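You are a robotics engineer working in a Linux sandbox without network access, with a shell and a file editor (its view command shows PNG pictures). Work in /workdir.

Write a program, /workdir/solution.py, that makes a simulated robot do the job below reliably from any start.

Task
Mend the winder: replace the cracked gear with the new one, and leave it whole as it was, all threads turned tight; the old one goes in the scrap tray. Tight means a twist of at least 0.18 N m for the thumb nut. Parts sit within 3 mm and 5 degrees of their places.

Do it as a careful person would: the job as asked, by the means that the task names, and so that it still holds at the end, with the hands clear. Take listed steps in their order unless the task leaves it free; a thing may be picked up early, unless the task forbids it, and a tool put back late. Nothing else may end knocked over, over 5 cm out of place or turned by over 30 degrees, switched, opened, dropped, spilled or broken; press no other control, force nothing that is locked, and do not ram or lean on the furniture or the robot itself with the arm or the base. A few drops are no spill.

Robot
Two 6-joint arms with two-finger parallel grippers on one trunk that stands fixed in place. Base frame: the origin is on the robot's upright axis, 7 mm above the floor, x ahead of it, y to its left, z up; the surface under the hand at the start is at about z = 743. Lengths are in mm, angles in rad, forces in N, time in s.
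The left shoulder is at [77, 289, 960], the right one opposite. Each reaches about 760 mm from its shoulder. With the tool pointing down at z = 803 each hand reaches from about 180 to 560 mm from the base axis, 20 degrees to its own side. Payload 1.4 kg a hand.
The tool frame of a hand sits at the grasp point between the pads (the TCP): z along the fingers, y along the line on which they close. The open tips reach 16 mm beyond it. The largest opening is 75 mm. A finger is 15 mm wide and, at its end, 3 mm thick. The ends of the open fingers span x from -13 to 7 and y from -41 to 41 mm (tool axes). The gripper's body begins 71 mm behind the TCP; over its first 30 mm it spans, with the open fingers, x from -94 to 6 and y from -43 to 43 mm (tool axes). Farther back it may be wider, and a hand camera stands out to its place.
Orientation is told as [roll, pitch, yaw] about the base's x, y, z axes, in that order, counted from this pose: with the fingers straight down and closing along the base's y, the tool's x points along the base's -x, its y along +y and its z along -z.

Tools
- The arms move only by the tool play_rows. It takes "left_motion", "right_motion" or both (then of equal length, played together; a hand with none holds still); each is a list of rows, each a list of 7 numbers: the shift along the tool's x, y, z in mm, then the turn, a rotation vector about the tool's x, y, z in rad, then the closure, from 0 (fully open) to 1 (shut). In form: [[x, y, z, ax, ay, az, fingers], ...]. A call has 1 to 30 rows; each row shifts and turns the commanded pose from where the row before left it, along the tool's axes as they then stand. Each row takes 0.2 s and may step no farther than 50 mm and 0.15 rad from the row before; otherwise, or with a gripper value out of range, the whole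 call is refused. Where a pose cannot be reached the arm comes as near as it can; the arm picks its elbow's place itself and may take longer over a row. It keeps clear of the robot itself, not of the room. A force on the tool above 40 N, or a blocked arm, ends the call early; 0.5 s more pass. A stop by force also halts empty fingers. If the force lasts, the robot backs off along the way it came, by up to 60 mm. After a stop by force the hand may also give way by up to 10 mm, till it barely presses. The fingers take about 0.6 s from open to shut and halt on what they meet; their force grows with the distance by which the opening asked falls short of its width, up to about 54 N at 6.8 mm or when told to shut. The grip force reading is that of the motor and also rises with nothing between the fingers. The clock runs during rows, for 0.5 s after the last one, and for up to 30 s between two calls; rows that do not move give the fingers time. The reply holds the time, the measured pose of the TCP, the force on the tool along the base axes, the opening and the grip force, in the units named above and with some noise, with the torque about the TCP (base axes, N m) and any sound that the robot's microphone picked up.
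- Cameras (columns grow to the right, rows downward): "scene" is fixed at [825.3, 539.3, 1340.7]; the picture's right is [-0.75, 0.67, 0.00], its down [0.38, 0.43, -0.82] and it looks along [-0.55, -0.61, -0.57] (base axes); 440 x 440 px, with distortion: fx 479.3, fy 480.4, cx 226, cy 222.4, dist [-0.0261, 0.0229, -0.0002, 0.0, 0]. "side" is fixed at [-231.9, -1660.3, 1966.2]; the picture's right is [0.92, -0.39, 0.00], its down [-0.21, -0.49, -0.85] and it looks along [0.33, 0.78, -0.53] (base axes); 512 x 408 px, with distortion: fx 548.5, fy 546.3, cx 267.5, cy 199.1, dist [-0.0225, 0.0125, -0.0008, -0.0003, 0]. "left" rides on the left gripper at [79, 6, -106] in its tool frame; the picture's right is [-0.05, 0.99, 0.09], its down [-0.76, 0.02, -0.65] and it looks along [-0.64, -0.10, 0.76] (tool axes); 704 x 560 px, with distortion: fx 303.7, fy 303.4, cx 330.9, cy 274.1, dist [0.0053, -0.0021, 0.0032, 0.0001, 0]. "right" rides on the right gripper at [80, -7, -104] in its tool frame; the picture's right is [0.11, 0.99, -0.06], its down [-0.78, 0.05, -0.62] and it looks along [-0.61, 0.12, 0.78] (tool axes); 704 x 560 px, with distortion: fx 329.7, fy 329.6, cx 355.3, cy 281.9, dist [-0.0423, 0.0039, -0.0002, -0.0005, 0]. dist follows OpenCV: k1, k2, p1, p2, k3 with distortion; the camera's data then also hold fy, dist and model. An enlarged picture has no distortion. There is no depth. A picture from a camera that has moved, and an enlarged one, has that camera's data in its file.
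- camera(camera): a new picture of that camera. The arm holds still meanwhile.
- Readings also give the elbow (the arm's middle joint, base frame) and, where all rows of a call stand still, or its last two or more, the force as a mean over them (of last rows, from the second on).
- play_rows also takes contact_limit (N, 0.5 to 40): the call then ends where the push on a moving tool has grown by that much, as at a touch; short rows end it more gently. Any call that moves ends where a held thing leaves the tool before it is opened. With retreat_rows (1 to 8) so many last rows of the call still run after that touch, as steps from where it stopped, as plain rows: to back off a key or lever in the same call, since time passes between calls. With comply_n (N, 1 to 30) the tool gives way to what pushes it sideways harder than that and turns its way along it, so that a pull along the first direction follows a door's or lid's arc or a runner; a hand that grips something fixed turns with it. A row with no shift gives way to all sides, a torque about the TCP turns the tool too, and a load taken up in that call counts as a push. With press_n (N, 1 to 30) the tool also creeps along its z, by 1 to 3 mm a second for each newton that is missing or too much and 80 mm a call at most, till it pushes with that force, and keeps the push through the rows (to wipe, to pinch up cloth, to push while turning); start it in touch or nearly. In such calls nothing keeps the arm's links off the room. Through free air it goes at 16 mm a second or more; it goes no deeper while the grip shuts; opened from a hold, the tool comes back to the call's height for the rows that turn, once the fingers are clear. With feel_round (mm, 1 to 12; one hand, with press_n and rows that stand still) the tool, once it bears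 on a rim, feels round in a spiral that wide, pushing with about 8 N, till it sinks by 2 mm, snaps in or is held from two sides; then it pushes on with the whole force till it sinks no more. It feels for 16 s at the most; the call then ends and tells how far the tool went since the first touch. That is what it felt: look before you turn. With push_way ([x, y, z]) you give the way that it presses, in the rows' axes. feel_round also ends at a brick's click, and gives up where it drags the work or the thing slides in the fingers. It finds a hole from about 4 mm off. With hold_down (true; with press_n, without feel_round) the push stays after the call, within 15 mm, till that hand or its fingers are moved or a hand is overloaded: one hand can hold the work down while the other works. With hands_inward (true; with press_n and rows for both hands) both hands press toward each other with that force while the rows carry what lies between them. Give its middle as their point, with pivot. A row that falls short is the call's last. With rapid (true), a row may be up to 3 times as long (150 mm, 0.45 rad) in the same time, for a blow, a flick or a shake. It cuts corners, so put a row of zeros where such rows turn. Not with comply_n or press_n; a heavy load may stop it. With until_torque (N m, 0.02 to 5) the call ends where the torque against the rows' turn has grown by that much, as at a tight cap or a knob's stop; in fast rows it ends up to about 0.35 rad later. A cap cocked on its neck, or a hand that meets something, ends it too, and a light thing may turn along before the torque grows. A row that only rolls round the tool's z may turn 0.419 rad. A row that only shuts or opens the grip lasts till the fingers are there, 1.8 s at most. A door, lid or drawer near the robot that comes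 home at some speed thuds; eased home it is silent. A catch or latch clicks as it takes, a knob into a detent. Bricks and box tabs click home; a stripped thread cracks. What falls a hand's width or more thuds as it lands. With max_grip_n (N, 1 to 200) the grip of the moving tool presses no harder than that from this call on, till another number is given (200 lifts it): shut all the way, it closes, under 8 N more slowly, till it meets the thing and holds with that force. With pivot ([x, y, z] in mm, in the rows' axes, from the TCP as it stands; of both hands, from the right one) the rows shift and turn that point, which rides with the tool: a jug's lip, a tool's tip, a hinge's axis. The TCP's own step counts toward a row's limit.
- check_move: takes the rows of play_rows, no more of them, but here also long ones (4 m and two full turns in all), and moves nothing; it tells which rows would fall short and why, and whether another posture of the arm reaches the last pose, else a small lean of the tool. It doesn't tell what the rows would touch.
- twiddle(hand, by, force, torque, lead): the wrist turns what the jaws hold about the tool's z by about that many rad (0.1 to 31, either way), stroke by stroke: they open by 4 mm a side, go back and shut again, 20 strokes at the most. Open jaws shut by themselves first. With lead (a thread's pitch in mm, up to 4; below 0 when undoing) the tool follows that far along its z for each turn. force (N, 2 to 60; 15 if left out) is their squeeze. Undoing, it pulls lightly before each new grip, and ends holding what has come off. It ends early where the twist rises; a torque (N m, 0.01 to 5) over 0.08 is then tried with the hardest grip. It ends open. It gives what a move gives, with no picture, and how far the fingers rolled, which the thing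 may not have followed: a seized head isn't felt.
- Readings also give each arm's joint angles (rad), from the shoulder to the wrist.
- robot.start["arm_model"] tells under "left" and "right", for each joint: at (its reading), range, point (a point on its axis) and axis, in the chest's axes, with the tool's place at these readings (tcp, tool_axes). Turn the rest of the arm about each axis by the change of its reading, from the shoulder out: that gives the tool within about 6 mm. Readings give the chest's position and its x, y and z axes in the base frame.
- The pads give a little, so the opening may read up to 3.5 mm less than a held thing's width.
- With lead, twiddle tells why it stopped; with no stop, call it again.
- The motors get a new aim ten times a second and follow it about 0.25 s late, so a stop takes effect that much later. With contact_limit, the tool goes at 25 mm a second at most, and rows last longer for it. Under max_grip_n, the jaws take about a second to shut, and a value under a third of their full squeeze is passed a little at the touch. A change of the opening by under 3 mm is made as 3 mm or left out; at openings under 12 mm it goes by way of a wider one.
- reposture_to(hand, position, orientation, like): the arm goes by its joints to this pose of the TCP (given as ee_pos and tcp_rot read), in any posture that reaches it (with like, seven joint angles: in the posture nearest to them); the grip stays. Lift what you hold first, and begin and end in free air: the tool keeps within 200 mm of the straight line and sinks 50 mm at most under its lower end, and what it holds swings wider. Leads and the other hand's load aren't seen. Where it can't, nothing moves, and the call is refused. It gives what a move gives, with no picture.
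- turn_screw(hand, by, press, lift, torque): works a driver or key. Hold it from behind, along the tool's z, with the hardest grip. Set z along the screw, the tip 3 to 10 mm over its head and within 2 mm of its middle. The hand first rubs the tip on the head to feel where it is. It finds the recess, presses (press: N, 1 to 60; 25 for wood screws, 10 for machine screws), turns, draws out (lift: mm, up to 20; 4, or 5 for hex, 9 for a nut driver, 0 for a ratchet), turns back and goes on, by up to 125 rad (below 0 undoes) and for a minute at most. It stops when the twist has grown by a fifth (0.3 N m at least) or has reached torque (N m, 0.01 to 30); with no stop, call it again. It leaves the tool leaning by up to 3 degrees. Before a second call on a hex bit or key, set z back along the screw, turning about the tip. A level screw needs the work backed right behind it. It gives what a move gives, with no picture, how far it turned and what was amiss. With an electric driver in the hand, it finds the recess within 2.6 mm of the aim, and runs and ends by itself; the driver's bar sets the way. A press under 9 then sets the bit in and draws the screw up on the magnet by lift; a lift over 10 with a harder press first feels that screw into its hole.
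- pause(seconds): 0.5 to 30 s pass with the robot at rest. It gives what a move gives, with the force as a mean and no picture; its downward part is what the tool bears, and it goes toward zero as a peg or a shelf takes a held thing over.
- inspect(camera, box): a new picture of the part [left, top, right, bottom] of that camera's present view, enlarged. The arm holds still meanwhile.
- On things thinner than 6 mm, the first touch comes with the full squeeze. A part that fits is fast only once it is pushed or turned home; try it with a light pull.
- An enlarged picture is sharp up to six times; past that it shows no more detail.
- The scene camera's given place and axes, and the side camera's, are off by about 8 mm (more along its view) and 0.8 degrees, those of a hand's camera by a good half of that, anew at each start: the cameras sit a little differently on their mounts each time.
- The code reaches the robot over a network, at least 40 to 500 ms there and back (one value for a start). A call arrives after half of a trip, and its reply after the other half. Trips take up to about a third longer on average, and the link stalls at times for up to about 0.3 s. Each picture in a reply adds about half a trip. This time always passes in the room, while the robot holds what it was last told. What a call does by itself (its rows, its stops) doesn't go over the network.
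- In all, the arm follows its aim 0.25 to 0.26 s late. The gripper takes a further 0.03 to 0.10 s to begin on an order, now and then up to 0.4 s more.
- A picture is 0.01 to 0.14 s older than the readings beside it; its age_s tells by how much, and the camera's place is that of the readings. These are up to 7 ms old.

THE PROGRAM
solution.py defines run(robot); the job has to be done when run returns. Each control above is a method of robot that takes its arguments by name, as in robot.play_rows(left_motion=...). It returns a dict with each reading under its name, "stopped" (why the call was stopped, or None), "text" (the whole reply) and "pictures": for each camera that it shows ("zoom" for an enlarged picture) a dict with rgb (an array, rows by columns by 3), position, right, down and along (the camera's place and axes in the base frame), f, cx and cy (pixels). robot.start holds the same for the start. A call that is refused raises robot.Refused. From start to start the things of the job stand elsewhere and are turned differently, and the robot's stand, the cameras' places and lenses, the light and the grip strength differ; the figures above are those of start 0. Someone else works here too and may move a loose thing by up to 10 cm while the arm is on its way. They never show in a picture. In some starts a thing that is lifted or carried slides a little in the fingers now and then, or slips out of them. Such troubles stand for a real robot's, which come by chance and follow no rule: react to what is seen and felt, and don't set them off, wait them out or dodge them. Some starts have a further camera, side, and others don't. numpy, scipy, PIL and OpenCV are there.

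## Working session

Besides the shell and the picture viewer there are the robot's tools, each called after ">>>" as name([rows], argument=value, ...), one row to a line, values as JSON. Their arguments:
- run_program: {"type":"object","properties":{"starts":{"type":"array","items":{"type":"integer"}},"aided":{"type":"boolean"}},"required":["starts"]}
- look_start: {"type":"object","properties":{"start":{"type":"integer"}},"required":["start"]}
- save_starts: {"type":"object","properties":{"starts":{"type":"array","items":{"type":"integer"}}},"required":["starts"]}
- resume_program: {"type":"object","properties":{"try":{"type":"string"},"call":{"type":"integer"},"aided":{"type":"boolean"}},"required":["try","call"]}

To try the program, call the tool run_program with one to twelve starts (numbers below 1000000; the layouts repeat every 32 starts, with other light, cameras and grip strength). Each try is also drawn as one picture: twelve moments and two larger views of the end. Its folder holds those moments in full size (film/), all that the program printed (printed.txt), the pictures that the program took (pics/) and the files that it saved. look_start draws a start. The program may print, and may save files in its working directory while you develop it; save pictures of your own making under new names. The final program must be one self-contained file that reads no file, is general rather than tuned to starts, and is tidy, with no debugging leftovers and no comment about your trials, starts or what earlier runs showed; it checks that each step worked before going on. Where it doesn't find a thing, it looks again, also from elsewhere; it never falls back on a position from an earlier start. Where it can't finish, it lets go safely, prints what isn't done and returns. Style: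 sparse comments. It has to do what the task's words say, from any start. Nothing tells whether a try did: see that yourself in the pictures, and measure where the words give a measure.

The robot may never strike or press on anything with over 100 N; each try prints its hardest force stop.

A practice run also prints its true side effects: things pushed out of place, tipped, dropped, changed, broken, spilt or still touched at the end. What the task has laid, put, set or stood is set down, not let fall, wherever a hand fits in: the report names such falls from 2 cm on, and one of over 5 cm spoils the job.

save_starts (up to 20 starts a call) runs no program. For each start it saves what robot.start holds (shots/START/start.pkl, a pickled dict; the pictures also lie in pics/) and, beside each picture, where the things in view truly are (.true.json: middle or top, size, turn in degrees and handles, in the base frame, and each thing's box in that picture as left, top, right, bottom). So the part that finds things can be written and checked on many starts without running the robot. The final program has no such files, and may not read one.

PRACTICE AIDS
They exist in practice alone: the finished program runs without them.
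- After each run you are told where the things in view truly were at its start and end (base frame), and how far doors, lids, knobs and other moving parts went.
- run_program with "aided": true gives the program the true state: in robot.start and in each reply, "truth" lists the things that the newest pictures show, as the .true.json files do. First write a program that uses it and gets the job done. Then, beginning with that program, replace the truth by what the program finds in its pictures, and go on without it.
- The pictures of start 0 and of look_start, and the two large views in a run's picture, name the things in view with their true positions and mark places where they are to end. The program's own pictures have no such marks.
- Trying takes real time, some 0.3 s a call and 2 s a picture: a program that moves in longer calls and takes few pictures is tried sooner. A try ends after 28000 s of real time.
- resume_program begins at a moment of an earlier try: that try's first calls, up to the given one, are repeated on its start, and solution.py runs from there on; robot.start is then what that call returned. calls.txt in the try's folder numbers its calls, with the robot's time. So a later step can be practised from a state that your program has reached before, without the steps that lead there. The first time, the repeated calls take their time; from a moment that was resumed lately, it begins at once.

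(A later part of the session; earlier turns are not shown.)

```bash
cd /workdir && cat src/search.py src/sight.py
```

```text
def grid(xs, ys):
    return [at(x, y) for x in xs for y in ys]


def spun(poses, step, span=2 * np.pi):
    return [T @ at(yaw=a) for T in poses for a in np.linspace(0, span, int(np.ceil(span / step)), endpoint=False)]


def attitudes(count=130):
    return [at(yaw=2.4 * k) @ pose(rot([0, np.arccos(1 - (2 * k + 1) / count), 0])) for k in range(count)]


def ground(view, P):
    """Log colours at these points of the camera's frame, and which of them are in sight."""
    uv = view.project(P).astype(np.float32)
    free = cv2.remap(view.free, uv[..., 0], uv[..., 1], cv2.INTER_LINEAR)
    return np.log(view.colours(uv) + 20), (free > 0.99) & (P[..., 2] > 50)


def clutter(view, eye, table):
    """Which cells of the table are in sight, and on which something seems to lie."""
    colours, seen = ground(view, apply(eye, Terrain.points(table)))
    contrast = cv2.morphologyEx(colours, cv2.MORPH_GRADIENT, np.ones((3, 3))).max(2)
    return seen, cv2.morphologyEx((seen & (contrast > 0.16)).astype(np.uint8), cv2.MORPH_CLOSE, np.ones((9, 9))) > 0


class Search(Planner):
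    """Finds the winder, the free table, and things that aren't where they were."""

    def stand_over(self, hand, point, height=200, back=130, turn=0.0, reach=500):
        self.use(hand)
        x, y, _ = point - hand.chain.foot
        swing = np.arctan2(y, x)
        p = apply(at(*hand.chain.foot[:2], point[2] + height, swing), (np.clip(np.hypot(x, y) - back, 210, reach), 0, 0))
        self.travel(hand, tool(p, swing + turn, 0.05), True)

    def get_sight(self, hand, point, radius):
        P = apply(inv(hand.camera), point + np.c_[circle(radius, n=8), np.zeros(8)])
        if np.any(np.abs(P[:, :2]) > P[:, 2:] * (1.0, 0.8)) or P[:, 2].mean() > 380:
            self.stand_over(hand, point, max(150, 1.9 * radius), 30)

    def lookouts(self, *points):
        for stand in ((150, 20, 0), (190, 120, 0.7), (190, 120, -0.7), (170, -50, 0)):
            for rank in range(2):
                for point in points:
                    hands = [h for h in self.hands if h.held] or self.hands
                    for hand in sorted(hands, key=lambda h: np.linalg.norm(point - h.chain.foot))[rank:rank + 1]:
                        if rank == 0 or np.linalg.norm((point - hand.chain.foot)[:2]) < 600:
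                            self.stand_over(hand, point, *stand)
                            yield hand

    def spot_winder(self, hand):
        view, was = hand.picture(), self.base.pose
        view.blank(self.hiders(hand, *[t for t in self.things if t is not hand.held]))
        places = [at(z=self.table) @ T for T in grid(range(280, 660, 110), range(-390, 400, 130))]
        for T in self.scan(hand, view, winder_sketch(), spun(places, 0.14), 75, 2, keep=8):
            self.move_winder(T)
            score, shift, *_ = self.match_winder(hand, view, self.base.middle, np.r_[[20] * 3, [0.05] * 3])
            T = hand.camera @ shift @ inv(hand.camera) @ T
            if was is None:
                T = nudge(T, np.r_[0, 0, 0, np.cross(T[:3, 2], (0, 0, 1))], apply(hand.pose, hand.chain.wrist))
            self.move_winder(at(*T[:2, 3], (T if was is None else was)[2, 3], yaw_of(T)))
            if score > FAIR and self.look(hand, self.base):
                return True
        self.move_winder(was)
        return False

    def square_up(self, hand, gear):
        """Of the turns that look alike at the teeth, takes the one that fits the gear's square."""
        view, eye = hand.picture(gear.middle, 36), inv(hand.camera)
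        guesses = [Guess(gear.shape[2:], eye @ gear.pose @ at(yaw=k * np.pi / 7), [0.5, 0.5, 0.5, 0.005, 0.005, 0.005],
                         about=(0, 0, 28)) for k in range(-3, 4)]
        for guess in guesses:
            refine(view, [guess], eye[:3, :3], self.hiders(hand, gear), reaches=(8, 4))
        scores = [g.score for g in guesses]
        log("square", np.array(scores))
        if max(scores) > GOOD:
            gear.pose = gear.pose @ at(yaw=(np.argmax(scores) - 3) * np.pi / 7)

    def spot_in_hand(self, hand):
        """Finds a part that has slid far in the fingers."""
        thing, pad = hand.held, apply(hand.pose, (0, 0, 10))
        view = hand.picture(thing.middle - (0, 0, 10), thing.radius + 35)
        slid = [nudge(at(z=-down) @ thing.pose, np.r_[0, 0, 0, turn * hand.pose[:3, 1]], pad)
                for down in np.arange(0, thing.high[2] / 2, 7) for turn in np.arange(-6, 7) * 0.12]
        score, T = self.match(hand, view, thing, slid, 15, 0.3)
        log("IN HAND", score, gap(T, thing.pose) * DEG)
        if score > FAIR:
            thing.pose, hand.grip = T, inv(hand.pose) @ T

    def ways_to_lie(self, thing, place):
        """Groups of poses that the thing may have about this place."""
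        span = {self.old: np.pi / 7, self.new: np.pi / 7, self.nut: 0.1}.get(thing, thing.period)
        wide = (-45, 0, 45) if thing.large else (0,)
        on_winder = thing.askew and np.all(np.abs(apply(inv(self.base.pose), place)[:2]) < (170, 120))
        places = [at(*place[:2], self.table) @ T for T in grid(wide, wide)]
        yield spun([at(z=z) @ T for T in places for z in ((0, 20, 40) if on_winder else (0,))], 0.14, span)
        if thing is self.bridge:
            groups = [[R @ pose(rot([roll, 0, 0])) for R in spun([at()], 0.14)] for roll in (-1, -0.5, 0.5, 1, np.pi / 2)]
        else:
            groups = [spun(attitudes(), 0.35, 0.1 if thing is self.cone else span)]
        for turns in groups * thing.askew:
            yield [at(z=z) @ T @ R @ at(*-thing.centre) for T in places for z in (18, 42)[:1 + on_winder] for R in turns]

    def best_match(self, hand, view, thing, groups, reach, unseen):
        return max((self.match(hand, view, thing, starts, reach, unseen) for starts in groups), key=lambda fit: fit[0])

    def recognise(self, hand, thing, place):
        self.get_sight(hand, place, 0)
        view, was = hand.picture(place, thing.radius + 55), thing.pose
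        view.blank(self.hiders(hand, thing, *[t for t in self.things if thing.askew and (t.seated or t is self.tray)]))
        score, T = self.best_match(hand, view, thing, self.ways_to_lie(thing, place), 35 if thing.large else 65, 0.3)
        if score > FAIR:
            thing.pose = T
            self.get_sight(hand, thing.middle, thing.radius)
            view = hand.picture(thing.middle, thing.radius + 25)
            # The bridge looks much the same end for end, and shifted along itself.
            likes = spun([T @ at(x) for x in range(-56, 57, 28)], np.pi) if thing is self.bridge else [T]
            score, thing.pose = self.best_match(hand, view, thing, [[T] for T in likes], 25, 0.0)
            yellowed = view.warmth().colours(view.project(apply(inv(hand.camera), [[thing.middle]]))).mean() > 170
            twin = thing in (self.old, self.new) and yellowed != (thing is self.old)
            log("recognise", thing.name, round(score, 2), yellowed, rel_str(self, thing))
            if score > (SURE if thing.large else GOOD) and not twin:
                self.size_up(hand, thing)
                return True
        thing.pose = was
        return False

    def size_up(self, hand, thing):
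        """Notes how a thing lies that has just been found."""
        if thing.askew and tilt_of(thing.pose) < 0.15 and abs(thing.pose[2, 3] - self.table) < 8:
            self.level(hand, thing)
        thing.fallen = bool(thing.askew and tilt_of(thing.pose) > (0.6 if thing.neck else 0.1))
        if thing is self.new and not thing.askew:
            self.square_up(hand, thing)

    def level(self, hand, thing):
        """Takes the thing as standing flat on the table, if that fits the picture."""
        found, eye = thing.pose, hand.camera[:3, 3]
        ray = found[:3, 3] - eye
        thing.pose, thing.askew = at(*eye + ray * (self.table - eye[2]) / ray[2], yaw_of(found)), False
        if thing is self.bridge and tilt_of(found) > 0.04 or not self.look(hand, thing):
            thing.pose, thing.askew = found, True

    def sweep(self, hand, thing, view):
        """Takes a close look at what lies unexplained on the table, the nearest first."""
        near = (self.base if thing.pose is None else thing).middle
        view = copy(view)
        view.blank(self.hiders(hand, thing))
        spots = Terrain.points(self.table)[clutter(view, inv(hand.camera), self.table)[1] & self.top]
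        reach = np.min([np.linalg.norm((spots - h.chain.foot)[:, :2], axis=1) for h in self.hands], 0)
        spots = spots[(np.linalg.norm(spots - near, axis=1) < 420) & (reach < 700)]
        for _ in range(5):
            close = []
            while len(spots) and np.sum(close) < thing.radius * 2.5:
                spots = np.delete(spots, np.flatnonzero(close), 0)
                first = spots[np.argsort(np.linalg.norm(spots - near, axis=1))[:1]]
                close = np.linalg.norm(spots - first, axis=1) < min(2 * thing.radius, 130)
            if not len(spots):
                break
            if self.recognise(hand, thing, spots[close].mean(0)):
                return True
            spots = spots[~close]
        return False

    def rummage(self, hand, thing):
        """Looks below where a part was last, then on the table, then on the winder and in the tray."""
        nooks = [*apply(self.base.pose, [(-80, 0, 0), (0, 0, 0), (80, 0, 0)]), self.tray.pose[:3, 3]]
        nooks.sort(key=lambda p: np.linalg.norm(p - thing.middle))
        return (self.recognise(hand, thing, np.r_[thing.middle[:2], self.table + 10]) or self.sweep(hand, thing, hand.picture())
                or any(self.recognise(hand, thing, place) for place in nooks))

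    def find(self, thing):
        sides = apply(self.base.pose, [(230, 30, 0), (-230, 30, 0)])
        for k, hand in enumerate(self.lookouts(*(sides if thing.pose is None else [np.r_[thing.middle[:2], self.table]]))):
            thing.askew |= k > 1 and thing in self.parts and thing.pose is not None
            if thing is self.base:
                found = self.look(hand, thing) or self.spot_winder(hand)
            elif thing.askew:
                self.look(hand, self.base)
                found = self.rummage(hand, thing)
            else:
                self.look(hand, self.base)
                found = thing.pose is not None and self.look(hand, thing, reach=20) or self.sweep(hand, thing, hand.picture())
            if found:
                thing.lost = False
                return
        raise Trouble(f"the {thing.name} can't be found")

    def take_stock(self, *points):
        """Makes sure that nobody has moved the loose things round these points."""
        for thing in filter(self.stands, [self.tray, *self.parts]):
            if np.linalg.norm((points - thing.middle)[:, :2], axis=1).min() < 150 + thing.radius:
                was, hands = thing.pose, sorted(self.hands, key=lambda h: np.linalg.norm(h.pose[:3, 3] - thing.middle))
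                eyes = chain((h for h in hands if self.in_sight(h, thing)), islice(self.lookouts(thing.middle), 1))
                seen = any(self.look(hand, thing, reach=20) for hand in eyes)
                thing.pose = was
                if not seen:
                    raise Mishap(f"the {thing.name} isn't where it was", thing)

    def overview(self, hand):
        """Adds a whole picture to what is known of the table and of the leaflet that stands on it."""
        view, bench = hand.picture(), self.base.pose
        view.blank(self.hiders(hand, self.leaflet))
        self.overviews.append((view, inv(hand.camera)))
        starts = [bench @ T @ at(yaw=a) for T in grid((-100, 0, 100), (100, 180, 260)) for a in np.linspace(-0.5, 0.5, 17)]
        card = Thing("card", self.leaflet.shape[:1])
        for T in self.scan(hand, view, card.shape, starts, 65, keep=3):
            self.sheets.append(self.match(hand, view, card, [T], 12, 0.5))
        votes = [s + sum(t ** 3 for t, B in self.sheets if np.linalg.norm(gap(A, B)[:2]) < 20) for s, A in self.sheets]
        if max(votes, default=0) > GOOD:
            T = self.sheets[np.argmax(votes)][1]
            self.leaflet.pose = at(*T[:2, 3], self.table, yaw_of(T))
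        self.map_table()
        return view

    def table_edge(self):
        """The line nearest to the winder along which the colour steps in all overviews, as a frame."""
        y, x = np.mgrid[-60:-330:-2, -400:401:8]
        frames = [self.base.pose @ at(yaw=a) for a in np.arange(-0.6, 0.6, 0.009)]
        votes = 0
        for view, eye in self.overviews:
            lines = []
            for T in frames:
                colours, seen = ground(view, apply(eye @ T, np.dstack([x, y, 0 * x])))
                seen = seen[4:] & seen[:-4]
                steps = np.clip(colours[4:] - colours[:-4], -0.12, 0.12) * seen[..., None]
                lines.append(np.linalg.norm(steps.sum(1), axis=1) / (seen.sum(1) + 25))
            votes = votes + cv2.dilate(np.array(lines), np.ones((3, 3)))
        first = np.argmax(votes.max(0) >= 0.75 * votes.max())
        votes[:, first + 4:] = 0
        turn, row = np.unravel_index(votes.argmax(), votes.shape)
        return frames[turn] @ at(y=y[row + 2, 0])

    def map_table(self):
        cells = Terrain.points(self.table)
        self.top = apply(inv(self.table_edge()), cells)[..., 1] > 8
        bare = np.zeros_like(self.top)
        for view, eye in self.overviews:
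            seen, busy = clutter(view, eye, self.table)
            bare |= cv2.erode((seen & ~busy).astype(np.uint8), np.ones((5, 5))) > 0
        labels = cv2.connectedComponents((bare & self.top).astype(np.uint8), connectivity=4)[1]
        beside = np.all(np.abs(apply(inv(self.base.pose), cells)[..., :2]) < (150, 90), 2)
        self.bare = np.isin(labels, labels[beside & (labels > 0)])

    def survey(self):
        for hand in self.hands:
            self.check_mount(hand)
            hand.open(3)
        if not any(self.spot_winder(hand) for hand in chain(self.hands, self.first_lookouts())):
            raise Trouble("the winder can't be found")
        for hand in self.hands:
            if self.look(hand, self.base):
                self.overview(hand)
        for hand, side in zip(self.hands, (-1, 1)):
            self.stand_over(hand, apply(self.base.pose, (side * 170, 20, 0)), back=90, reach=440)
            hand.feel_friction()
            self.look(hand, self.base)
            view = self.overview(hand)
            for thing in (self.tray, self.new):
                thing.lost = thing.pose is None and not self.sweep(hand, thing, view)

    def first_lookouts(self):
        for ahead, turn in ((60, 0.5), (0, -1.0), (50, 0.5)):
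            for hand in self.hands:
                self.travel(hand, nudge(hand.pose, np.array([ahead, 0, 0, 0, 0, turn])))
                yield hand


SURE, GOOD, FAIR = 0.62, 0.45, 0.35
TABLE_HEIGHT = 743.0


class Sight:
    """What is known of the things on the bench, kept up to date from the hands' cameras."""

    def __init__(self, robot):
        self.robot = robot
        self.hands = [Hand(robot, side) for side in ("left", "right")]
        self.base = Thing("winder", base_shape(), at())
        self.wheel = Thing("large gear", wheel_shape(), at(WHEEL_X, 0, 20))
        self.old, self.new = (Part(name, gear_shape(), at(GEAR_X, 0, 20), np.pi, 32, 0.2, [(0, 0, 13, 21)], (0, 0, 5, 46), 1.0)
                              for name in ("cracked gear", "new gear"))
        self.new.seated = False
        self.bridge = Part("bridge", bridge_shape(), at(0, 0, 33), 2 * np.pi, 20, 1.9,
                           [(x, 0, 1, 38) for x in sorted(range(-90, 91, 30), key=abs)], steady=1.0)
        self.nut = Part("thumb nut", nut_shape(), at(STUD_X, 0, 41), 0, 8.7, 0.15, [(0, 0, 5, 27)], (0, 0, 14, 27))
        self.crank = Part("crank", crank_shape(), at(WHEEL_X, 0, 42), 2 * np.pi, 11, 0.8,
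                          [(0, 0, 2.5, 30), (0, -34, 21, 16)], (0, -34, 28, 16))
        self.cone = Part("cone", cone_shape(), at(GEAR_X, 0, 42), np.pi, 11, 1.0,
                         [(0, 0, 45, 39), (0, 0, 70, 37)], (0, 0, 50, 39))
        self.tray = Thing("scrap tray", tray_shape(), period=np.pi)
        self.leaflet = Thing("leaflet", leaflet_shape())
        self.parts = [self.old, self.new, self.bridge, self.nut, self.crank, self.cone]
        self.things = [self.base, self.wheel, *self.parts, self.tray, self.leaflet]
        self.ignored = []

    @property
    def table(self):
        return TABLE_HEIGHT if self.base.pose is None else self.base.pose[2, 3]

    def known(self, *but):
        return [t for t in self.things if t.pose is not None and t not in (*but, *self.ignored)]

    def holder(self, thing):
        return next((hand for hand in self.hands if hand.held is thing), None)

    def stands(self, thing):
        return not (thing.seated or thing.askew or self.holder(thing)) and thing.pose[2, 3] < self.table + 10

    def scrapped(self):
        return not self.holder(self.old) and np.all(np.abs(apply(inv(self.tray.pose), self.old.middle)) < (55, 40, 32))

    @contextmanager
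    def without(self, *things):
        before, self.ignored = self.ignored, [*self.ignored, *things]
        try:
            yield
        finally:
            self.ignored = before

    def move_winder(self, T):
        for thing in self.things[::-1]:
            if thing.seated:
                seat = thing.seat if thing.pose is None else inv(self.base.pose) @ thing.pose
                thing.pose = None if T is None else T @ seat

    def hiders(self, hand, *but):
        eye = inv(hand.camera)
        return [(finger_shape(float(hand.reading("width"))), inv(hand.mount)),
                *[(t.shape, eye @ t.pose) for t in self.known(*but) if not t.lost]]

    def in_sight(self, hand, thing):
        T = inv(hand.camera) @ thing.pose
        seen, whole = (len(hand.lens.outline(thing.shape, T, hiders, 3000, border))
                       for hiders, border in ((self.hiders(hand, thing), 5), ((), -9999)))
        return np.linalg.norm(T[:3, 3]) < 450 and seen > 0.7 * whole

    def check_mount(self, hand):
        """Finds where the camera truly sits, from how it sees the fingers."""
        hand.open(38)
        view = hand.picture(apply(hand.pose, (-10, 0, 0)), 45)
        shape, told = finger_shape(float(hand.reading("width"))), inv(hand.told_mount)
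        guesses = []
        for z in (-12, -6, 0, 6, 12):
            T = at(z=z) @ told
            guesses.append(Guess(shape, view.slide([(shape, T)], 90)[1] @ T, [5, 5, 7, 0.004, 0.004, 0.004], told))
            refine(view, guesses[-1:], np.eye(3))
        best = max(guesses, key=lambda g: g.score)
        if best.score < GOOD:
            raise Trouble(f"the {hand.side} camera doesn't show the fingers")
        hand.mount = inv(best.pose)

    def match_winder(self, hand, view, point, doubt):
        """The best fit of the winder near where it is expected: score, shift, its spread, and the parts' fits."""
        eye = inv(hand.camera)
        pivot = apply(eye, point)
        parts = [t for t in self.known() if t.seated]
        hiders = self.hiders(hand, self.leaflet, *parts)
        reach = int(np.clip((5 + 3 * doubt[:3].max()) * view.f / pivot[2], 12, 240))
        twist = min(doubt[3:].max(), 0.05)
        best = None
        for turn in (0, twist, -twist, 2 * twist, -2 * twist):
            start = nudge(np.eye(4), np.r_[0, 0, 0, turn * unit(pivot)], pivot)
            start = view.slide([(t.shape, start @ eye @ t.pose) for t in parts], reach, hiders, 3 + reach // 100)[1] @ start
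            guesses = {t: Guess(t.shape, start @ eye @ t.pose, self.seat_slack(t)) for t in parts}
            shift, spread = refine(view, list(guesses.values()), eye[:3, :3], hiders, 2 * doubt + ([3] * 3 + [0.01] * 3),
                                   pivot, (16, 12, 6, 3) if reach > 60 else (10, 6, 3))
            score = sum(g.score * g.count for g in guesses.values()) / (sum(g.count for g in guesses.values()) + 30)
            if best is None or score > best[0]:
                best = score, shift @ start, spread, guesses
            if score > GOOD + 0.08:
                break
        return best

    def seat_slack(self, thing):
        if thing is self.base:
            return [1e-5] * 6
        return [0.3, 0.3, 4 if thing is self.nut else 0.1, 0.002, 0.002, 0.003 if thing is self.bridge else 0.03]

    def sight_winder(self, hand, view, point):
        score, shift, spread, guesses = self.match_winder(hand, view, point, hand.doubt(point))
        if score < (FAIR if any(t.lost and t.askew for t in self.parts) else GOOD):
            return False
        camera = hand.camera @ inv(shift)
        hand.calibrate(camera @ inv(hand.mount), point, np.hypot(spread, [0.15] * 3 + [0.002] * 3))
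        for thing, guess in guesses.items():
            if guess.score > GOOD and guess.count > 60 and thing in (self.wheel, self.old, self.new, self.crank, self.cone):
                thing.pose = thing.pose @ at(yaw=yaw_of(inv(thing.pose) @ camera @ guess.pose))
        return True

    def scan(self, hand, view, shape, poses, reach, scale=3, hiders=(), keep=4):
        """Slides the shape about each pose, level and by up to reach mm. Returns the poses that match best."""
        camera, found = hand.camera, []
        eye, middle = inv(camera), np.mean([s.low + s.high for s in shape if s.drawn], 0) / 2
        for T in poses:
            p = apply(eye @ T, middle)
            pixels = int(min(reach * view.f / max(p[2], 50), 300))
            if p[2] > 50 and np.all(np.abs(view.project(p) - view.size / 2) < view.size / 2 + pixels):
                score, shift = view.slide([(shape, eye @ T)], pixels, hiders, scale)
                was, ray = camera[:3, :3] @ p, camera[:3, :3] @ apply(shift, p)
                found.append((score, pose(p=ray * was[2] / min(ray[2], -1) - was) @ T))
        best = []
        for _, T in sorted(found, key=lambda f: -f[0]):
            if len(best) < keep and all(np.linalg.norm(gap(T, B) / ([reach / 2] * 3 + [0.2] * 3)) > 1 for B in best):
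                best.append(T)
        return best

    def match(self, hand, view, thing, starts, reach, unseen=1.0):
        """The best fit of one thing within reach, in mm, of any of the given poses: score and pose."""
        eye = inv(hand.camera)
        hiders = self.hiders(hand, self.leaflet, thing)
        view = view.warmth() if thing is self.tray else view
        firm = thing is hand.held and len(starts) == 1
        loose = not firm and (thing.askew or thing is hand.held)
        if firm:
            across = hand.pose[:3, 1] * [1, 1, 0]
            axes, about = rot([0, 0, np.arctan2(-across[0], across[1])]), apply(inv(hand.grip), (0, 0, 10))
            slack = [3, 0.7, 2, 0.1 if thing.askew else 0.02, 0.06, 0.02 if thing is self.bridge else 0.1]
        elif loose:
            axes, about, slack = np.eye(3), thing.centre, [reach] * 3 + [0.25] * 3
        else:
            axes, about, slack = np.eye(3), (0, 0, 0), [*[0.4 if thing.seated else reach] * 2, 2, 0.01, 0.01, 0.2]
        scale, keep, reaches = (5, 16, (24, 16, 10, 6, 3)) if loose and len(starts) > 1 else (3, 4, (12, 6, 3))
        guesses = [Guess(thing.shape, eye @ T, slack, eye @ starts[0] if firm else None, about)
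                   for T in [starts[0], *self.scan(hand, view, thing.shape, starts, reach, scale, hiders * (len(starts) < 99), keep)]]
        for guess in guesses:
            refine(view, [guess], eye[:3, :3] @ axes, hiders, reaches=reaches)
        scores = [np.sqrt(g.score * g.weakest(unseen)) * g.count / (g.count + 10) for g in guesses]
        if thing.askew and thing is not hand.held:
            scores = [s * (thing.bottom(hand.camera @ g.pose) > self.table - 9) for s, g in zip(scores, guesses)]
        return max(scores), hand.camera @ guesses[np.argmax(scores)].pose

    def look(self, hand, thing, point=None, radius=None, reach=8):
        """Takes a close picture and updates the hand and the thing from it. Tells whether the thing was seen."""
        point = thing.middle if point is None else point
        near = np.all(np.abs(apply(inv(self.base.pose), point)[:2]) < (125, 70))
        view = hand.picture(point, radius or max(thing.radius + reach + 2, 70 if near else 40))
        if thing is self.base:
            return self.sight_winder(hand, view, point)
        if near and not (self.sight_winder(hand, view, point) or self.sight_winder(hand, hand.picture(), point)):
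            raise Mishap("the winder isn't where it was", self.base)
        if thing is hand.held:
            thing.pose = hand.pose @ hand.grip
        score, T = self.match(hand, view, thing, [thing.pose], reach)
        seen = score > (GOOD if thing.large else FAIR)
        if seen and not thing.seated:
            thing.pose = T
            if thing is hand.held:
                hand.grip = inv(hand.pose) @ T
        elif seen and thing is self.nut:
            thing.pose = thing.pose @ at(z=gap(T, thing.pose)[2])
        return seen
```

```bash
cd /workdir && cat src/plan.py src/things.py src/shapes.py
```

```text
SIGHT_LINES = np.concatenate([np.linspace((80, 0, -105), (20, y, -20), 30) for y in (-12, 0, 12)])
Plan = namedtuple("Plan", "cost hand grasp jaws goal")
Stroke = namedtuple("Stroke", "hand grasp low high")


def grasp_on(handle, yaw, lean):
    G = tool((0, 0, 0), yaw, lean)
    pad, tips = apply(G, (-min(8 * abs(lean), 2.5), 0, 11)), apply(G, [(-7.2, 0, 16), (5.1, 0, 16)])
    return at(handle.x - pad[0], handle.y - pad[1], handle.z - tips[:, 2].min()) @ G


def edge_grasps(bar, spare):
    """Grasps on a bar that has rolled: by its sides, by two opposite edges, or by its faces."""
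    for k, handle in enumerate(bar.handles):
        for roll in (*np.arange(-3, 4) / 4, np.pi / 2, -np.pi / 2):
            rise = bar.high[1] * abs(np.sin(roll))
            edges = Handle(0, 0, -max(3, 1 + rise) if abs(roll) < 1 else 8, (bar.high - bar.low)[1:] @ np.abs(rot([roll, 0, 0])[1, 1:]))
            for yaw in (0, np.pi):
                for lean in np.arange(-2, 4) * 0.25:
                    G = pose(rot([roll, 0, 0]), bar.centre + (handle.x, 0, 0)) @ grasp_on(edges, yaw, lean)
                    if (tilt := tilt_of(bar.pose @ G @ pose(DOWN))) < 0.9:
                        yield k / 2 + tilt ** 2 + np.sin(2 * roll) ** 2, G, edges.jaws(spare)


def grasps_on(thing, cramped):
    """All grasps, each with its cost and the jaws' widths. The awkward ones serve only to get out of a tight place."""
    spare = 12 if cramped else 24
    if thing.askew and not thing.neck:
        return edge_grasps(thing, spare)
    if thing.fallen:
        x, y, _ = thing.pose[:3, 2]
        grasps = [inv(thing.pose) @ tool(apply(thing.pose, thing.neck[:3]), np.arctan2(y, x) + flip, lean) @ at(z=-10)
                  for flip in (0, np.pi) for lean in np.arange(-4, 6) * 0.15]
        return [(tilt_of(G @ pose(DOWN)), G, thing.neck.jaws(spare)) for G in grasps]
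    yaws = np.arange(24) * np.pi / 12 if thing.neck else (0, np.pi)
    leans = [*np.arange(-5, 6) * 0.15, 0.82, 0.88] if cramped else np.arange(-1, 6) * 0.15
    return [(k + 2 * (lean - 0.25) ** 2, grasp_on(handle, yaw, lean), handle.jaws(spare))
            for k, handle in enumerate(thing.handles if cramped else thing.handles[:1 if thing.neck else 3])
            for yaw in yaws for lean in leans]


def room_for(opening):
    return np.r_[hand_points(opening), SIGHT_LINES]


def strain(hand, T, rise, least=0.08):
    """How awkward a tool pose is for the arm; infinite if it can't rise that far from there."""
    cost = 0.0
    for z in (rise, 0):
        q = hand.joints(at(z=z) @ T, 1)
        room = hand.chain.room(q)
        if room < least:
            return np.inf
        cost += 0.015 / room + 0.06 * q[5] ** 2 + 0.15 * q[4] ** 2
    ahead = clearance(hand.chain.forward(q))
    return cost + 2 / ahead + sum(alike(T, B) for B in hand.balked) if ahead > 80 * least else np.inf


def alike(A, B):
    return np.linalg.norm(gap(A, B) / ([28] * 3 + [0.29] * 3)) < 1


def varied(plans, count=5):
    """The first few plans for each hand whose grasps differ."""
    kept = []
    for plan in plans:
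        grasps = [p.grasp for p in kept if p.hand is plan.hand]
        if len(grasps) < count and not any(alike(plan.grasp, G) for G in grasps):
            kept.append(plan)
    return kept


class Planner(Sight):
    """Chooses hands, grasps, places and ways."""

    def __init__(self, robot):
        super().__init__(robot)
        self.overviews, self.sheets, self.top, self.bare = [], [], None, None

    def options(self, thing, T, choices=None, cramped=False):
        """The ways to hold the thing at this pose, the easiest first."""
        if choices is None:
            own = Terrain([thing], -np.inf, 2)
            choices = [Plan(cost, hand, G, jaws, T) for cost, G, jaws in grasps_on(thing, cramped)
                       if own.depth(apply(thing.pose @ G, hand_points(jaws.opening))) < 0 for hand in self.hands]
        held = bool(self.holder(thing))
        others = Terrain(self.known(thing), self.table, 2 if cramped else 6)
        rise = 20 if cramped else max(thing.high[2] - thing.handles[0].z, thing.depth) + 15
        sunk = max(3 * thing.askew, self.table - thing.bottom(T)) + 3 * held
        found = []
        for cost, hand, grasp, jaws, _ in choices:
            cost += strain(hand, T @ grasp, rise, 0.04 if held or cramped else 0.08)
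            if cost < np.inf and others.depth(apply(T @ grasp, room_for(jaws.opening))) < 1 + sunk:
                found.append(Plan(cost, hand, grasp, jaws, T))
        return sorted(found, key=lambda p: p.cost)

    def holds(self, thing, cramped=False):
        hand = self.holder(thing)
        return [Plan(0, hand, inv(hand.grip), thing.jaws, thing.pose)] if hand else self.options(thing, thing.pose, None, cramped)

    def direct(self, thing, goals, choices, cramped=False):
        return min((p for goal in goals for p in self.options(thing, goal, choices, cramped)), key=lambda p: p.cost, default=None)

    def next_leg(self, thing, goals):
        """A plan to one of the goals, or else to a place on the table from which there is one; and which of the two."""
        stops = self.spots(thing, (thing.pose[:3, 3] + goals[0][:3, 3]) / 2)
        for cramped, stops in zip((False, True), tee(stops)):
            if plan := self.direct(thing, goals, self.holds(thing, cramped), cramped):
                return plan, True
            for stop in stops:
                if self.direct(thing, goals, self.options(thing, stop.goal, None, cramped), cramped):
                    return stop, False
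        return None, False

    def tray_spots(self):
        """Poses for a gear in the tray: in its middle, or toward the arm where the tray stands far off."""
        way = min((apply(inv(self.tray.pose), hand.chain.foot)[:2] for hand in self.hands), key=np.linalg.norm)
        x, y = np.clip(unit(way) * max(0, np.linalg.norm(way) - 600), (-27, -13), (27, 13))
        return [self.tray.pose @ at(x, y, TRAY_FLOOR, k * np.pi / 4) for k in range(8)]

    def seats(self, thing):
        """The poses in which the thing fits the winder as its gears now stand."""
        wheel, gear = (yaw_of(inv(self.base.pose) @ t.pose) * t.seated for t in (self.wheel, self.new))
        spin = {self.new: wrap(-wheel * 40 / 14, np.pi / 7), self.crank: wrap(wheel, np.pi / 2), self.cone: wrap(gear, np.pi / 2)}
        turns = np.arange(0, 2 * np.pi - 0.01, thing.period or np.pi / 3)
        return [self.base.pose @ thing.seat @ at(yaw=turn + spin.get(thing, 0)) for turn in turns]

    def span(self, hand, grasp, terrain):
        """The widest turn that the hand can make on the thumb nut with this grasp."""
        seat, turns, P = self.base.pose @ self.nut.seat, np.arange(-16, 17) * 0.1, hand_points(46)
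        x, y, _ = -apply(inv(seat), hand.chain.foot)
        grasp = at(yaw=np.arctan2(y, x) - yaw_of(grasp @ pose(DOWN))) @ grasp
        poses = [seat @ at(yaw=turn) @ grasp for turn in turns]
        free = [strain(hand, T, 38) < np.inf and terrain.depth(apply(T, P)) < 0 for T in poses]
        runs = list(accumulate(free, lambda run, ok: (run + 1) * ok))
        last = int(np.argmax(runs))
        return Stroke(hand, grasp, turns[last] - 0.1 * (runs[last] - 1), turns[last])

    def stroke(self):
        terrain = Terrain(self.known(self.nut), self.table, 4)
        held = [(hand, inv(hand.grip)) for hand in self.hands if hand.held is self.nut]
        grasps = held or [(hand, grasp_on(self.nut.handles[0], 0, 0.1 * k)) for hand in self.hands for k in range(7)]
        best = max((self.span(*g, terrain) for g in grasps), key=lambda s: s.high - s.low - 1.2 * tilt_of(s.grasp @ pose(DOWN)))
        if best.high - best.low < (0 if held else 0.3):
            raise Trouble("no hand can turn the thumb nut")
        return best

    def reserved(self, thing):
        """Points that the hands and the bridge will need once this thing is out of the way."""
        with self.without(thing, *[t for t in self.parts if t.seated]):
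            hand, grasp, low, high = self.stroke()
            tools = [self.base.pose @ self.nut.seat @ at(yaw=turn) @ grasp for turn in np.arange(low, high, 0.2)]
            for other in self.parts:
                holds = [] if other is thing else self.holds(other) or self.holds(other, True)
                plan = self.direct(other, self.seats(other), holds)
                tools += [plan.goal @ plan.grasp, other.pose @ plan.grasp] if plan else [p.goal @ p.grasp for p in holds[:1]]
        P = [apply(T, room_for(60)) for T in tools]
        if self.bridge.seated and self.old.seated and thing is not self.bridge:
            with self.without(thing, *[t for t in self.parts if t.seated]):
                for plan in islice(self.spots(self.bridge), 1):
                    P += [apply(plan.goal @ plan.grasp, hand_points(60)), apply(plan.goal, self.bridge.points)]
        return np.concatenate(P)

    def spots(self, thing, near=None, stance=np.eye(4)):
        """Plans to put the thing on the table in this stance, the better ones first."""
        stance = at(z=-thing.bottom(stance)) @ stance
        for cramped, margin in ((False, 6), (True, 6), (True, 2)):
            choices = varied(p for p in self.holds(thing, cramped)
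                             if apply(stance @ p.grasp, hand_points(p.jaws.opening))[:, 2].min() > -4)
            terrain = Terrain(self.known(thing), self.table - 4, 2 * margin - 1)
            for batch in self.rank_spots(thing, choices, near, stance, margin) if choices else ():
                plans = [p._replace(cost=p.cost + strain(p.hand, p.goal @ p.grasp, 60)) for p in batch
                         if terrain.depth(apply(p.goal @ p.grasp, room_for(p.jaws.opening))) < 0]
                yield from sorted([p for p in plans if p.cost < np.inf], key=lambda p: p.cost)[:1]

    def rank_spots(self, thing, choices, near, stance, margin):
        """Batches of rough plans for places where the thing fits, ever sparser as they get worse."""
        bare = self.bare & (Terrain(self.known(thing), self.table, 0).grid < self.table + 1)
        needed, spare = self.reserved(thing), np.ones_like(bare)
        spare[tuple(Terrain.cells(needed[needed[:, 2] < self.table + thing.high[2] + 10]).T[::-1])] = False
        bare, spare, inland = (2 * cv2.distanceTransform(m.astype(np.uint8), cv2.DIST_L2, 3).clip(0, 500)
                               for m in (bare, spare, self.top))
        places = apply(self.base.pose, [(x, y, 0) for x in range(-400, 401, 12) for y in range(-220, 130, 6)])
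        remote = np.linalg.norm((places - (thing.middle if near is None else near))[:, :2], axis=1) / 500
        remote += np.maximum(TRUNK + 165 - places[:, 0], 90 - inland[tuple(Terrain.cells(places).T[::-1])]).clip(0) / 200
        stances, costs = [at(yaw=yaw_of(self.base.pose) + k * np.pi / 24) @ stance for k in range(48)], []
        for T in stances:
            u, v = np.moveaxis(Terrain.cells(places[:, None, :2] + thinned(apply(T, thing.points)[:, :2], 8)), 2, 0)
            room, clear = bare[v, u].min(1), spare[v, u].min(1)
            swing = abs(yaw_of(T @ inv(thing.pose))) * thing.large
            cost = remote + swing / 4 + 7 / (room + 2) + 5 / (clear + 3) + 2 * (clear < 13)
            for own, hand, grasp, *_ in choices:
                x, y, _ = (places + apply(T @ grasp, hand.chain.wrist) - hand.chain.foot).T
                spin, far = wrap(yaw_of(T @ grasp @ pose(DOWN)) - np.arctan2(y, x)), np.hypot(x, y)
                # A part that stays lying has to lie across the arm, where the wrist can tip it.
                across = (tilt_of(T) <= thing.steady) | (np.abs(x * T[0, 2] + y * T[1, 2]) < 0.2 * far)
                fits = across & (room > margin) & (np.abs(spin) < 2.3) & (places[:, 0] + clearance(T @ grasp) > -25)
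                costs.append(np.where(fits, cost + own + 0.06 * spin ** 2 + (far / 500 - 0.66) ** 2, np.inf))
        costs = np.reshape(costs, (len(stances), len(choices), len(places)))
        order = np.argsort(costs, None)[:np.isfinite(costs).sum()]
        ranks = np.unique(np.geomspace(100, 100 + costs.size, 4000).astype(int)) - 100
        for batch in np.array_split(order[ranks[ranks < len(order)]], 20):
            yield [choices[j]._replace(cost=costs[i, j, k], goal=at(*places[k]) @ stances[i])
                   for i, j, k in zip(*np.unravel_index(batch, costs.shape))]

    def travel(self, hand, goal, high=False):
        """Takes the hand and its load over all that is in the way, to just above the goal."""
        terrain = Terrain(self.known(hand.held), self.table + (90 if high and not hand.held else 10), 16)
        P = np.r_[hand_points(round(float(hand.reading("width")))), hand_points(round(75 * (1 - hand.closure))), hand_points(0)]
        if hand.held:
            P = np.r_[P, apply(hand.grip, hand.held.points)]

        def lifted(T):
            for _ in range(20):
                T = at(x=max(0, -clearance(hand.chain.forward(hand.joints(T, 1))))) @ T
                T = at(z=max(0, terrain.depth(apply(T, P)) + 12)) @ T
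                q = hand.joints(T, 2)
                if hand.chain.room(q) > 0.04:
                    return T
                T = nudge(T, np.r_[0, 0, 0, rot([0, 0, q[0]]) @ (0, -0.05, 0)])
            raise Trouble(f"the {hand.side} arm can't reach far enough")

        start, end = lifted(hand.pose), lifted(goal)
        if gap(start, hand.pose)[2] > 10 or hand.adrift:
            hand.glide(start, 8, learn=not hand.adrift)
        if hand.adrift:
            hand.regain_aim()
        a, b = hand.joints(start), hand.joints(end)
        if np.abs(b - a).max() < 0.01:
            return
        n = int(np.max(np.abs(b - a) / (0.055, 0.06, 0.08, 0.1, 0.1, 0.11))) + 2
        across = [hand.model(q, hand.errors) for q in np.linspace(a, b, n + 1)]
        tops = maximum_filter1d([T[2, 3] + terrain.depth(apply(T, P)) + 17 for T in across], 3)
        across = [lifted(at(z=max(0, z - T[2, 3])) @ T) for z, T in zip(tops, across)]
        if not hand.follow(line(hand.pose, across[0], 12) + across + line(across[-1], end, 12)):
            hand.balked.append(goal)
            raise Mishap(f"the {hand.side} arm was stopped on its way")

    def rest(self, hand):
        side = np.sign(hand.chain.foot[1])
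        goal = tool((255, 380 * side, self.table + 200), 0.35 * side, 0.1)
        if np.linalg.norm(gap(goal, hand.pose)[:3]) > 40:
            self.travel(hand, goal, True)

    def use(self, hand):
        for other in self.hands:
            if other is not hand:
                self.rest(other)


Jaws = namedtuple("Jaws", "width opening")


class Handle(namedtuple("Handle", "x y z width")):
    def jaws(self, spare=24):
        return Jaws(self.width, self.width + spare)


class Thing:
    """A thing on the bench. Seat: its place on the winder; period: the turn after which it looks the same.
    Askew: it may lie anyhow, on anything; fallen: it is off its foot."""

    def __init__(self, name, shape, seat=None, period=2 * np.pi):
        self.name, self.shape, self.seat, self.period = name, shape, seat, period
        self.pose, self.seated = None, seat is not None
        self.lost = self.askew = self.fallen = False
        self.low, self.high = np.min([s.low for s in shape], 0), np.max([s.high for s in shape], 0)
        self.centre, self.radius = (self.low + self.high) / 2, np.linalg.norm(self.high - self.low) / 2
        self.points, self.large = surface(shape, 6), self.radius > 70

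    @property
    def middle(self):
        return apply(self.pose, self.centre)

    def bottom(self, T):
        return apply(T, self.points)[:, 2].min()


class Part(Thing):
    """Depth: how far it is lifted to come free. Upright, it is held with the fingertips at its first handle,
    or at another in a tight place; fallen, by its neck. From a tilt under steady it rights itself."""

    def __init__(self, name, shape, seat, period, depth, weight, handles, neck=None, steady=0.4):
        super().__init__(name, shape, seat, period)
        self.depth, self.weight, self.steady = depth, weight, steady
        self.handles, self.neck = [Handle(*h) for h in handles], neck and Handle(*neck)
        self.jaws = self.handles[0].jaws()


def surface(shape, spacing):
    """Points along all edges of a shape."""
    ends = np.concatenate([s.edges[:, :2] for s in shape])
    return thinned(np.concatenate([np.linspace(a, b, int(np.linalg.norm(b - a) / spacing) + 2) for a, b in ends]), spacing / 2)


def thinned(P, spacing):
    return P[np.unique(np.round(P / spacing), axis=0, return_index=True)[1]]


@lru_cache(None)
def hand_points(opening):
    body = [prism(rect(x, x + 26, -y, y), -130, -56) for x in range(-96, 0, 26) for y in (25, 50, 72)]
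    camera = [prism(rect(8, 104, -y, y), -135, -88) for y in (10, 28)]
    wrist = [lathe((r, -135), x=-44) for r in (60, 105)]
    return np.r_[surface(finger_shape(opening)[:2], 3), surface(body + camera + wrist, 8)]


class Terrain:
    """Heights of the things on the table, each grown sideways by a margin."""

    def __init__(self, things, table, margin):
        self.grid = np.full((900, 500), table, np.float32)
        blocks = [apply(t.pose, s.edges[:, 0]) for t in things for s in t.shape if len(s.faces)]
        for P in sorted(blocks, key=lambda P: P[:, 2].max()):
            cv2.fillConvexPoly(self.grid, cv2.convexHull(self.cells(P)), float(P[:, 2].max()))
        size = 2 * round(margin / 2) + 1
        self.grid = cv2.dilate(self.grid, cv2.getStructuringElement(cv2.MORPH_ELLIPSE, (size, size)))

    @staticmethod
    def cells(P):
        return np.clip(np.round((P[..., :2] + (0, 900)) / 2), 0, (499, 899)).astype(np.int32)

    @staticmethod
    def points(z):
        y, x = np.mgrid[-900:900:2, 0:1000:2]
        return np.dstack([x, y, np.full(x.shape, z)])

    def depth(self, P):
        """How far the points have to rise to be clear."""
        u, v = self.cells(P).T
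        return float(np.max(self.grid[v, u] - P[:, 2]))


WHEEL_X, GEAR_X, STUD_X, PIN_X = -27.0, 55.0, -102.0, 104.0
TRAY_FLOOR = 4.0
SMALL_FLANK = [(17.2, 2.6), (21.0, 2.0), (23.7, 0.8)]


def drive_hub():
    return [lathe((10.5, 10), (10.5, 21.8)), Solid((square(6.9), 21.8), (square(6.9), 31.7), (square(5.95), 33)),
            lathe((4.25, 33))]


def base_shape():
    plate = Solid((rounded(120, 68, 15.5), 3), (rounded(120, 68, 15.5), 16), (rounded(118, 66, 13.5), 18))
    pillars = [lathe((8.5, 18), (8.5, 33), x=x) for x in (STUD_X, PIN_X)]
    washers = [lathe((8, 18), (8, 20), x=GEAR_X)]
    axles = [lathe((3.9, 20), (3.9, 50.5), (2.9, 52), x=x) for x in (WHEEL_X, GEAR_X)]
    pin = lathe((4.6, 33), (4.6, 41.5), (3.3, 44.6), x=PIN_X)
    stud = lathe((3.95, 33), (3.95, 47.5), (2.8, 49.7), x=STUD_X)
    guide = [lathe((1.4, 18), (1.4, 78), x=106, y=54), lathe((7, 78), (7, 91), x=106, y=54, drawn=False)]
    return [plate, *pillars, *washers, *axles, pin, stud, *guide]


def wheel_shape():
    return [prism(toothed(40, [(56.3, 2.65), (60.0, 2.08), (62.8, 0.9)]), 0, 10), *drive_hub()]


def gear_shape():
    return [prism(toothed(14, SMALL_FLANK, 0.5), 0, 10), *drive_hub()]


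def bridge_shape():
    holes = [lathe((r, 8), x=x) for x, r in ((WHEEL_X, 11.2), (GEAR_X, 11.2), (STUD_X, 4.6), (PIN_X, 5.3))]
    face = rect(-116, 116, -19, 19)
    # Its sides mirror what lies beside them, so only the top is looked for.
    return [Solid((face, 8)), *holes, prism(face, 0, 8, drawn=False), Solid((rect(-110, 110, 0, 0.1), 4), drawn=False)]


def cone_shape():
    return [lathe((28.1, 0), (28.1, 4)), lathe((22, 4), (17.6, 84), (16.1, 87.2)), Solid((rect(-16, 16, -0.8, 0.8), 87.4))]


def crank_shape():
    return [lathe((15, 0), (15, 12), (14, 13), tone=-1), prism(rect(-7, 7, -41.7, 29), 3.5, 11.7, tone=-1),
            lathe((12, 4), (12, 17), (9, 20), y=29, tone=-1), Solid((square(7.35), 13)),
            lathe((6, 12), (8, 19.7), (8, 36), (5.5, 40), y=-34)]


def nut_shape():
    return [lathe((9, 0), (9, 8.5), tone=-1), lathe((14, 8.5), (14, 18.5), (13.2, 20), tone=-1, creased=False),
            lathe((13.2, 20)), lathe((4.35, 20))]


def tray_shape():
    rim = prism(rounded(64.5, 49.5, 10), 27, 27.2, tone=-1, creased=False)
    rim.faces = rim.faces[:0]
    walls = [rect(-63, -61, -44, 44), rect(61, 63, -44, 44), rect(-59, 59, -48, -46), rect(-59, 59, 46, 48)]
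    return [rim, prism(rounded(62, 47, 9), 0, TRAY_FLOOR - 1, drawn=False), *[prism(w, 0, 26, drawn=False) for w in walls]]


def finger_shape(opening):
    levels = [(-61, -89, 3.7, 29.3), (-36, -55, 2.2, 17.7), (-11.6, -30.8, 0.75, 7.8), (16, -7.2, 0.1, 2.95)]
    fingers = [Solid(*[(rect(back, 5.1, *sorted(s * (opening / 2 + np.array([inner, outer])))), z)
                       for z, back, inner, outer in levels], tone=-1, creased=False) for s in (1, -1)]
    return [*fingers, prism(rect(-120, 8, -90, 90), -100, -54, drawn=False)]


def leaflet_shape():
    card = Solid((rect(-210, 210, 0, 0.1), 0), (rect(-210, 210, 135, 135.1), 265), tone=1)
    card.faces = card.faces[:0]
    return [card, *[prism(rect(-215, 215, y - 6, 193), 0, 1.95 * y, drawn=False) for y in range(3, 136, 6)]]


def winder_sketch():
    return [prism(rounded(120, 68, 15.5, 3), 3, 17), lathe((60, 29), (60, 30), x=WHEEL_X),
            prism(rect(-116, 116, -19, 19), 33, 41), lathe((22, 46), (17.5, 128), x=GEAR_X),
            lathe((13.2, 46), (13.2, 61), x=STUD_X)]
```

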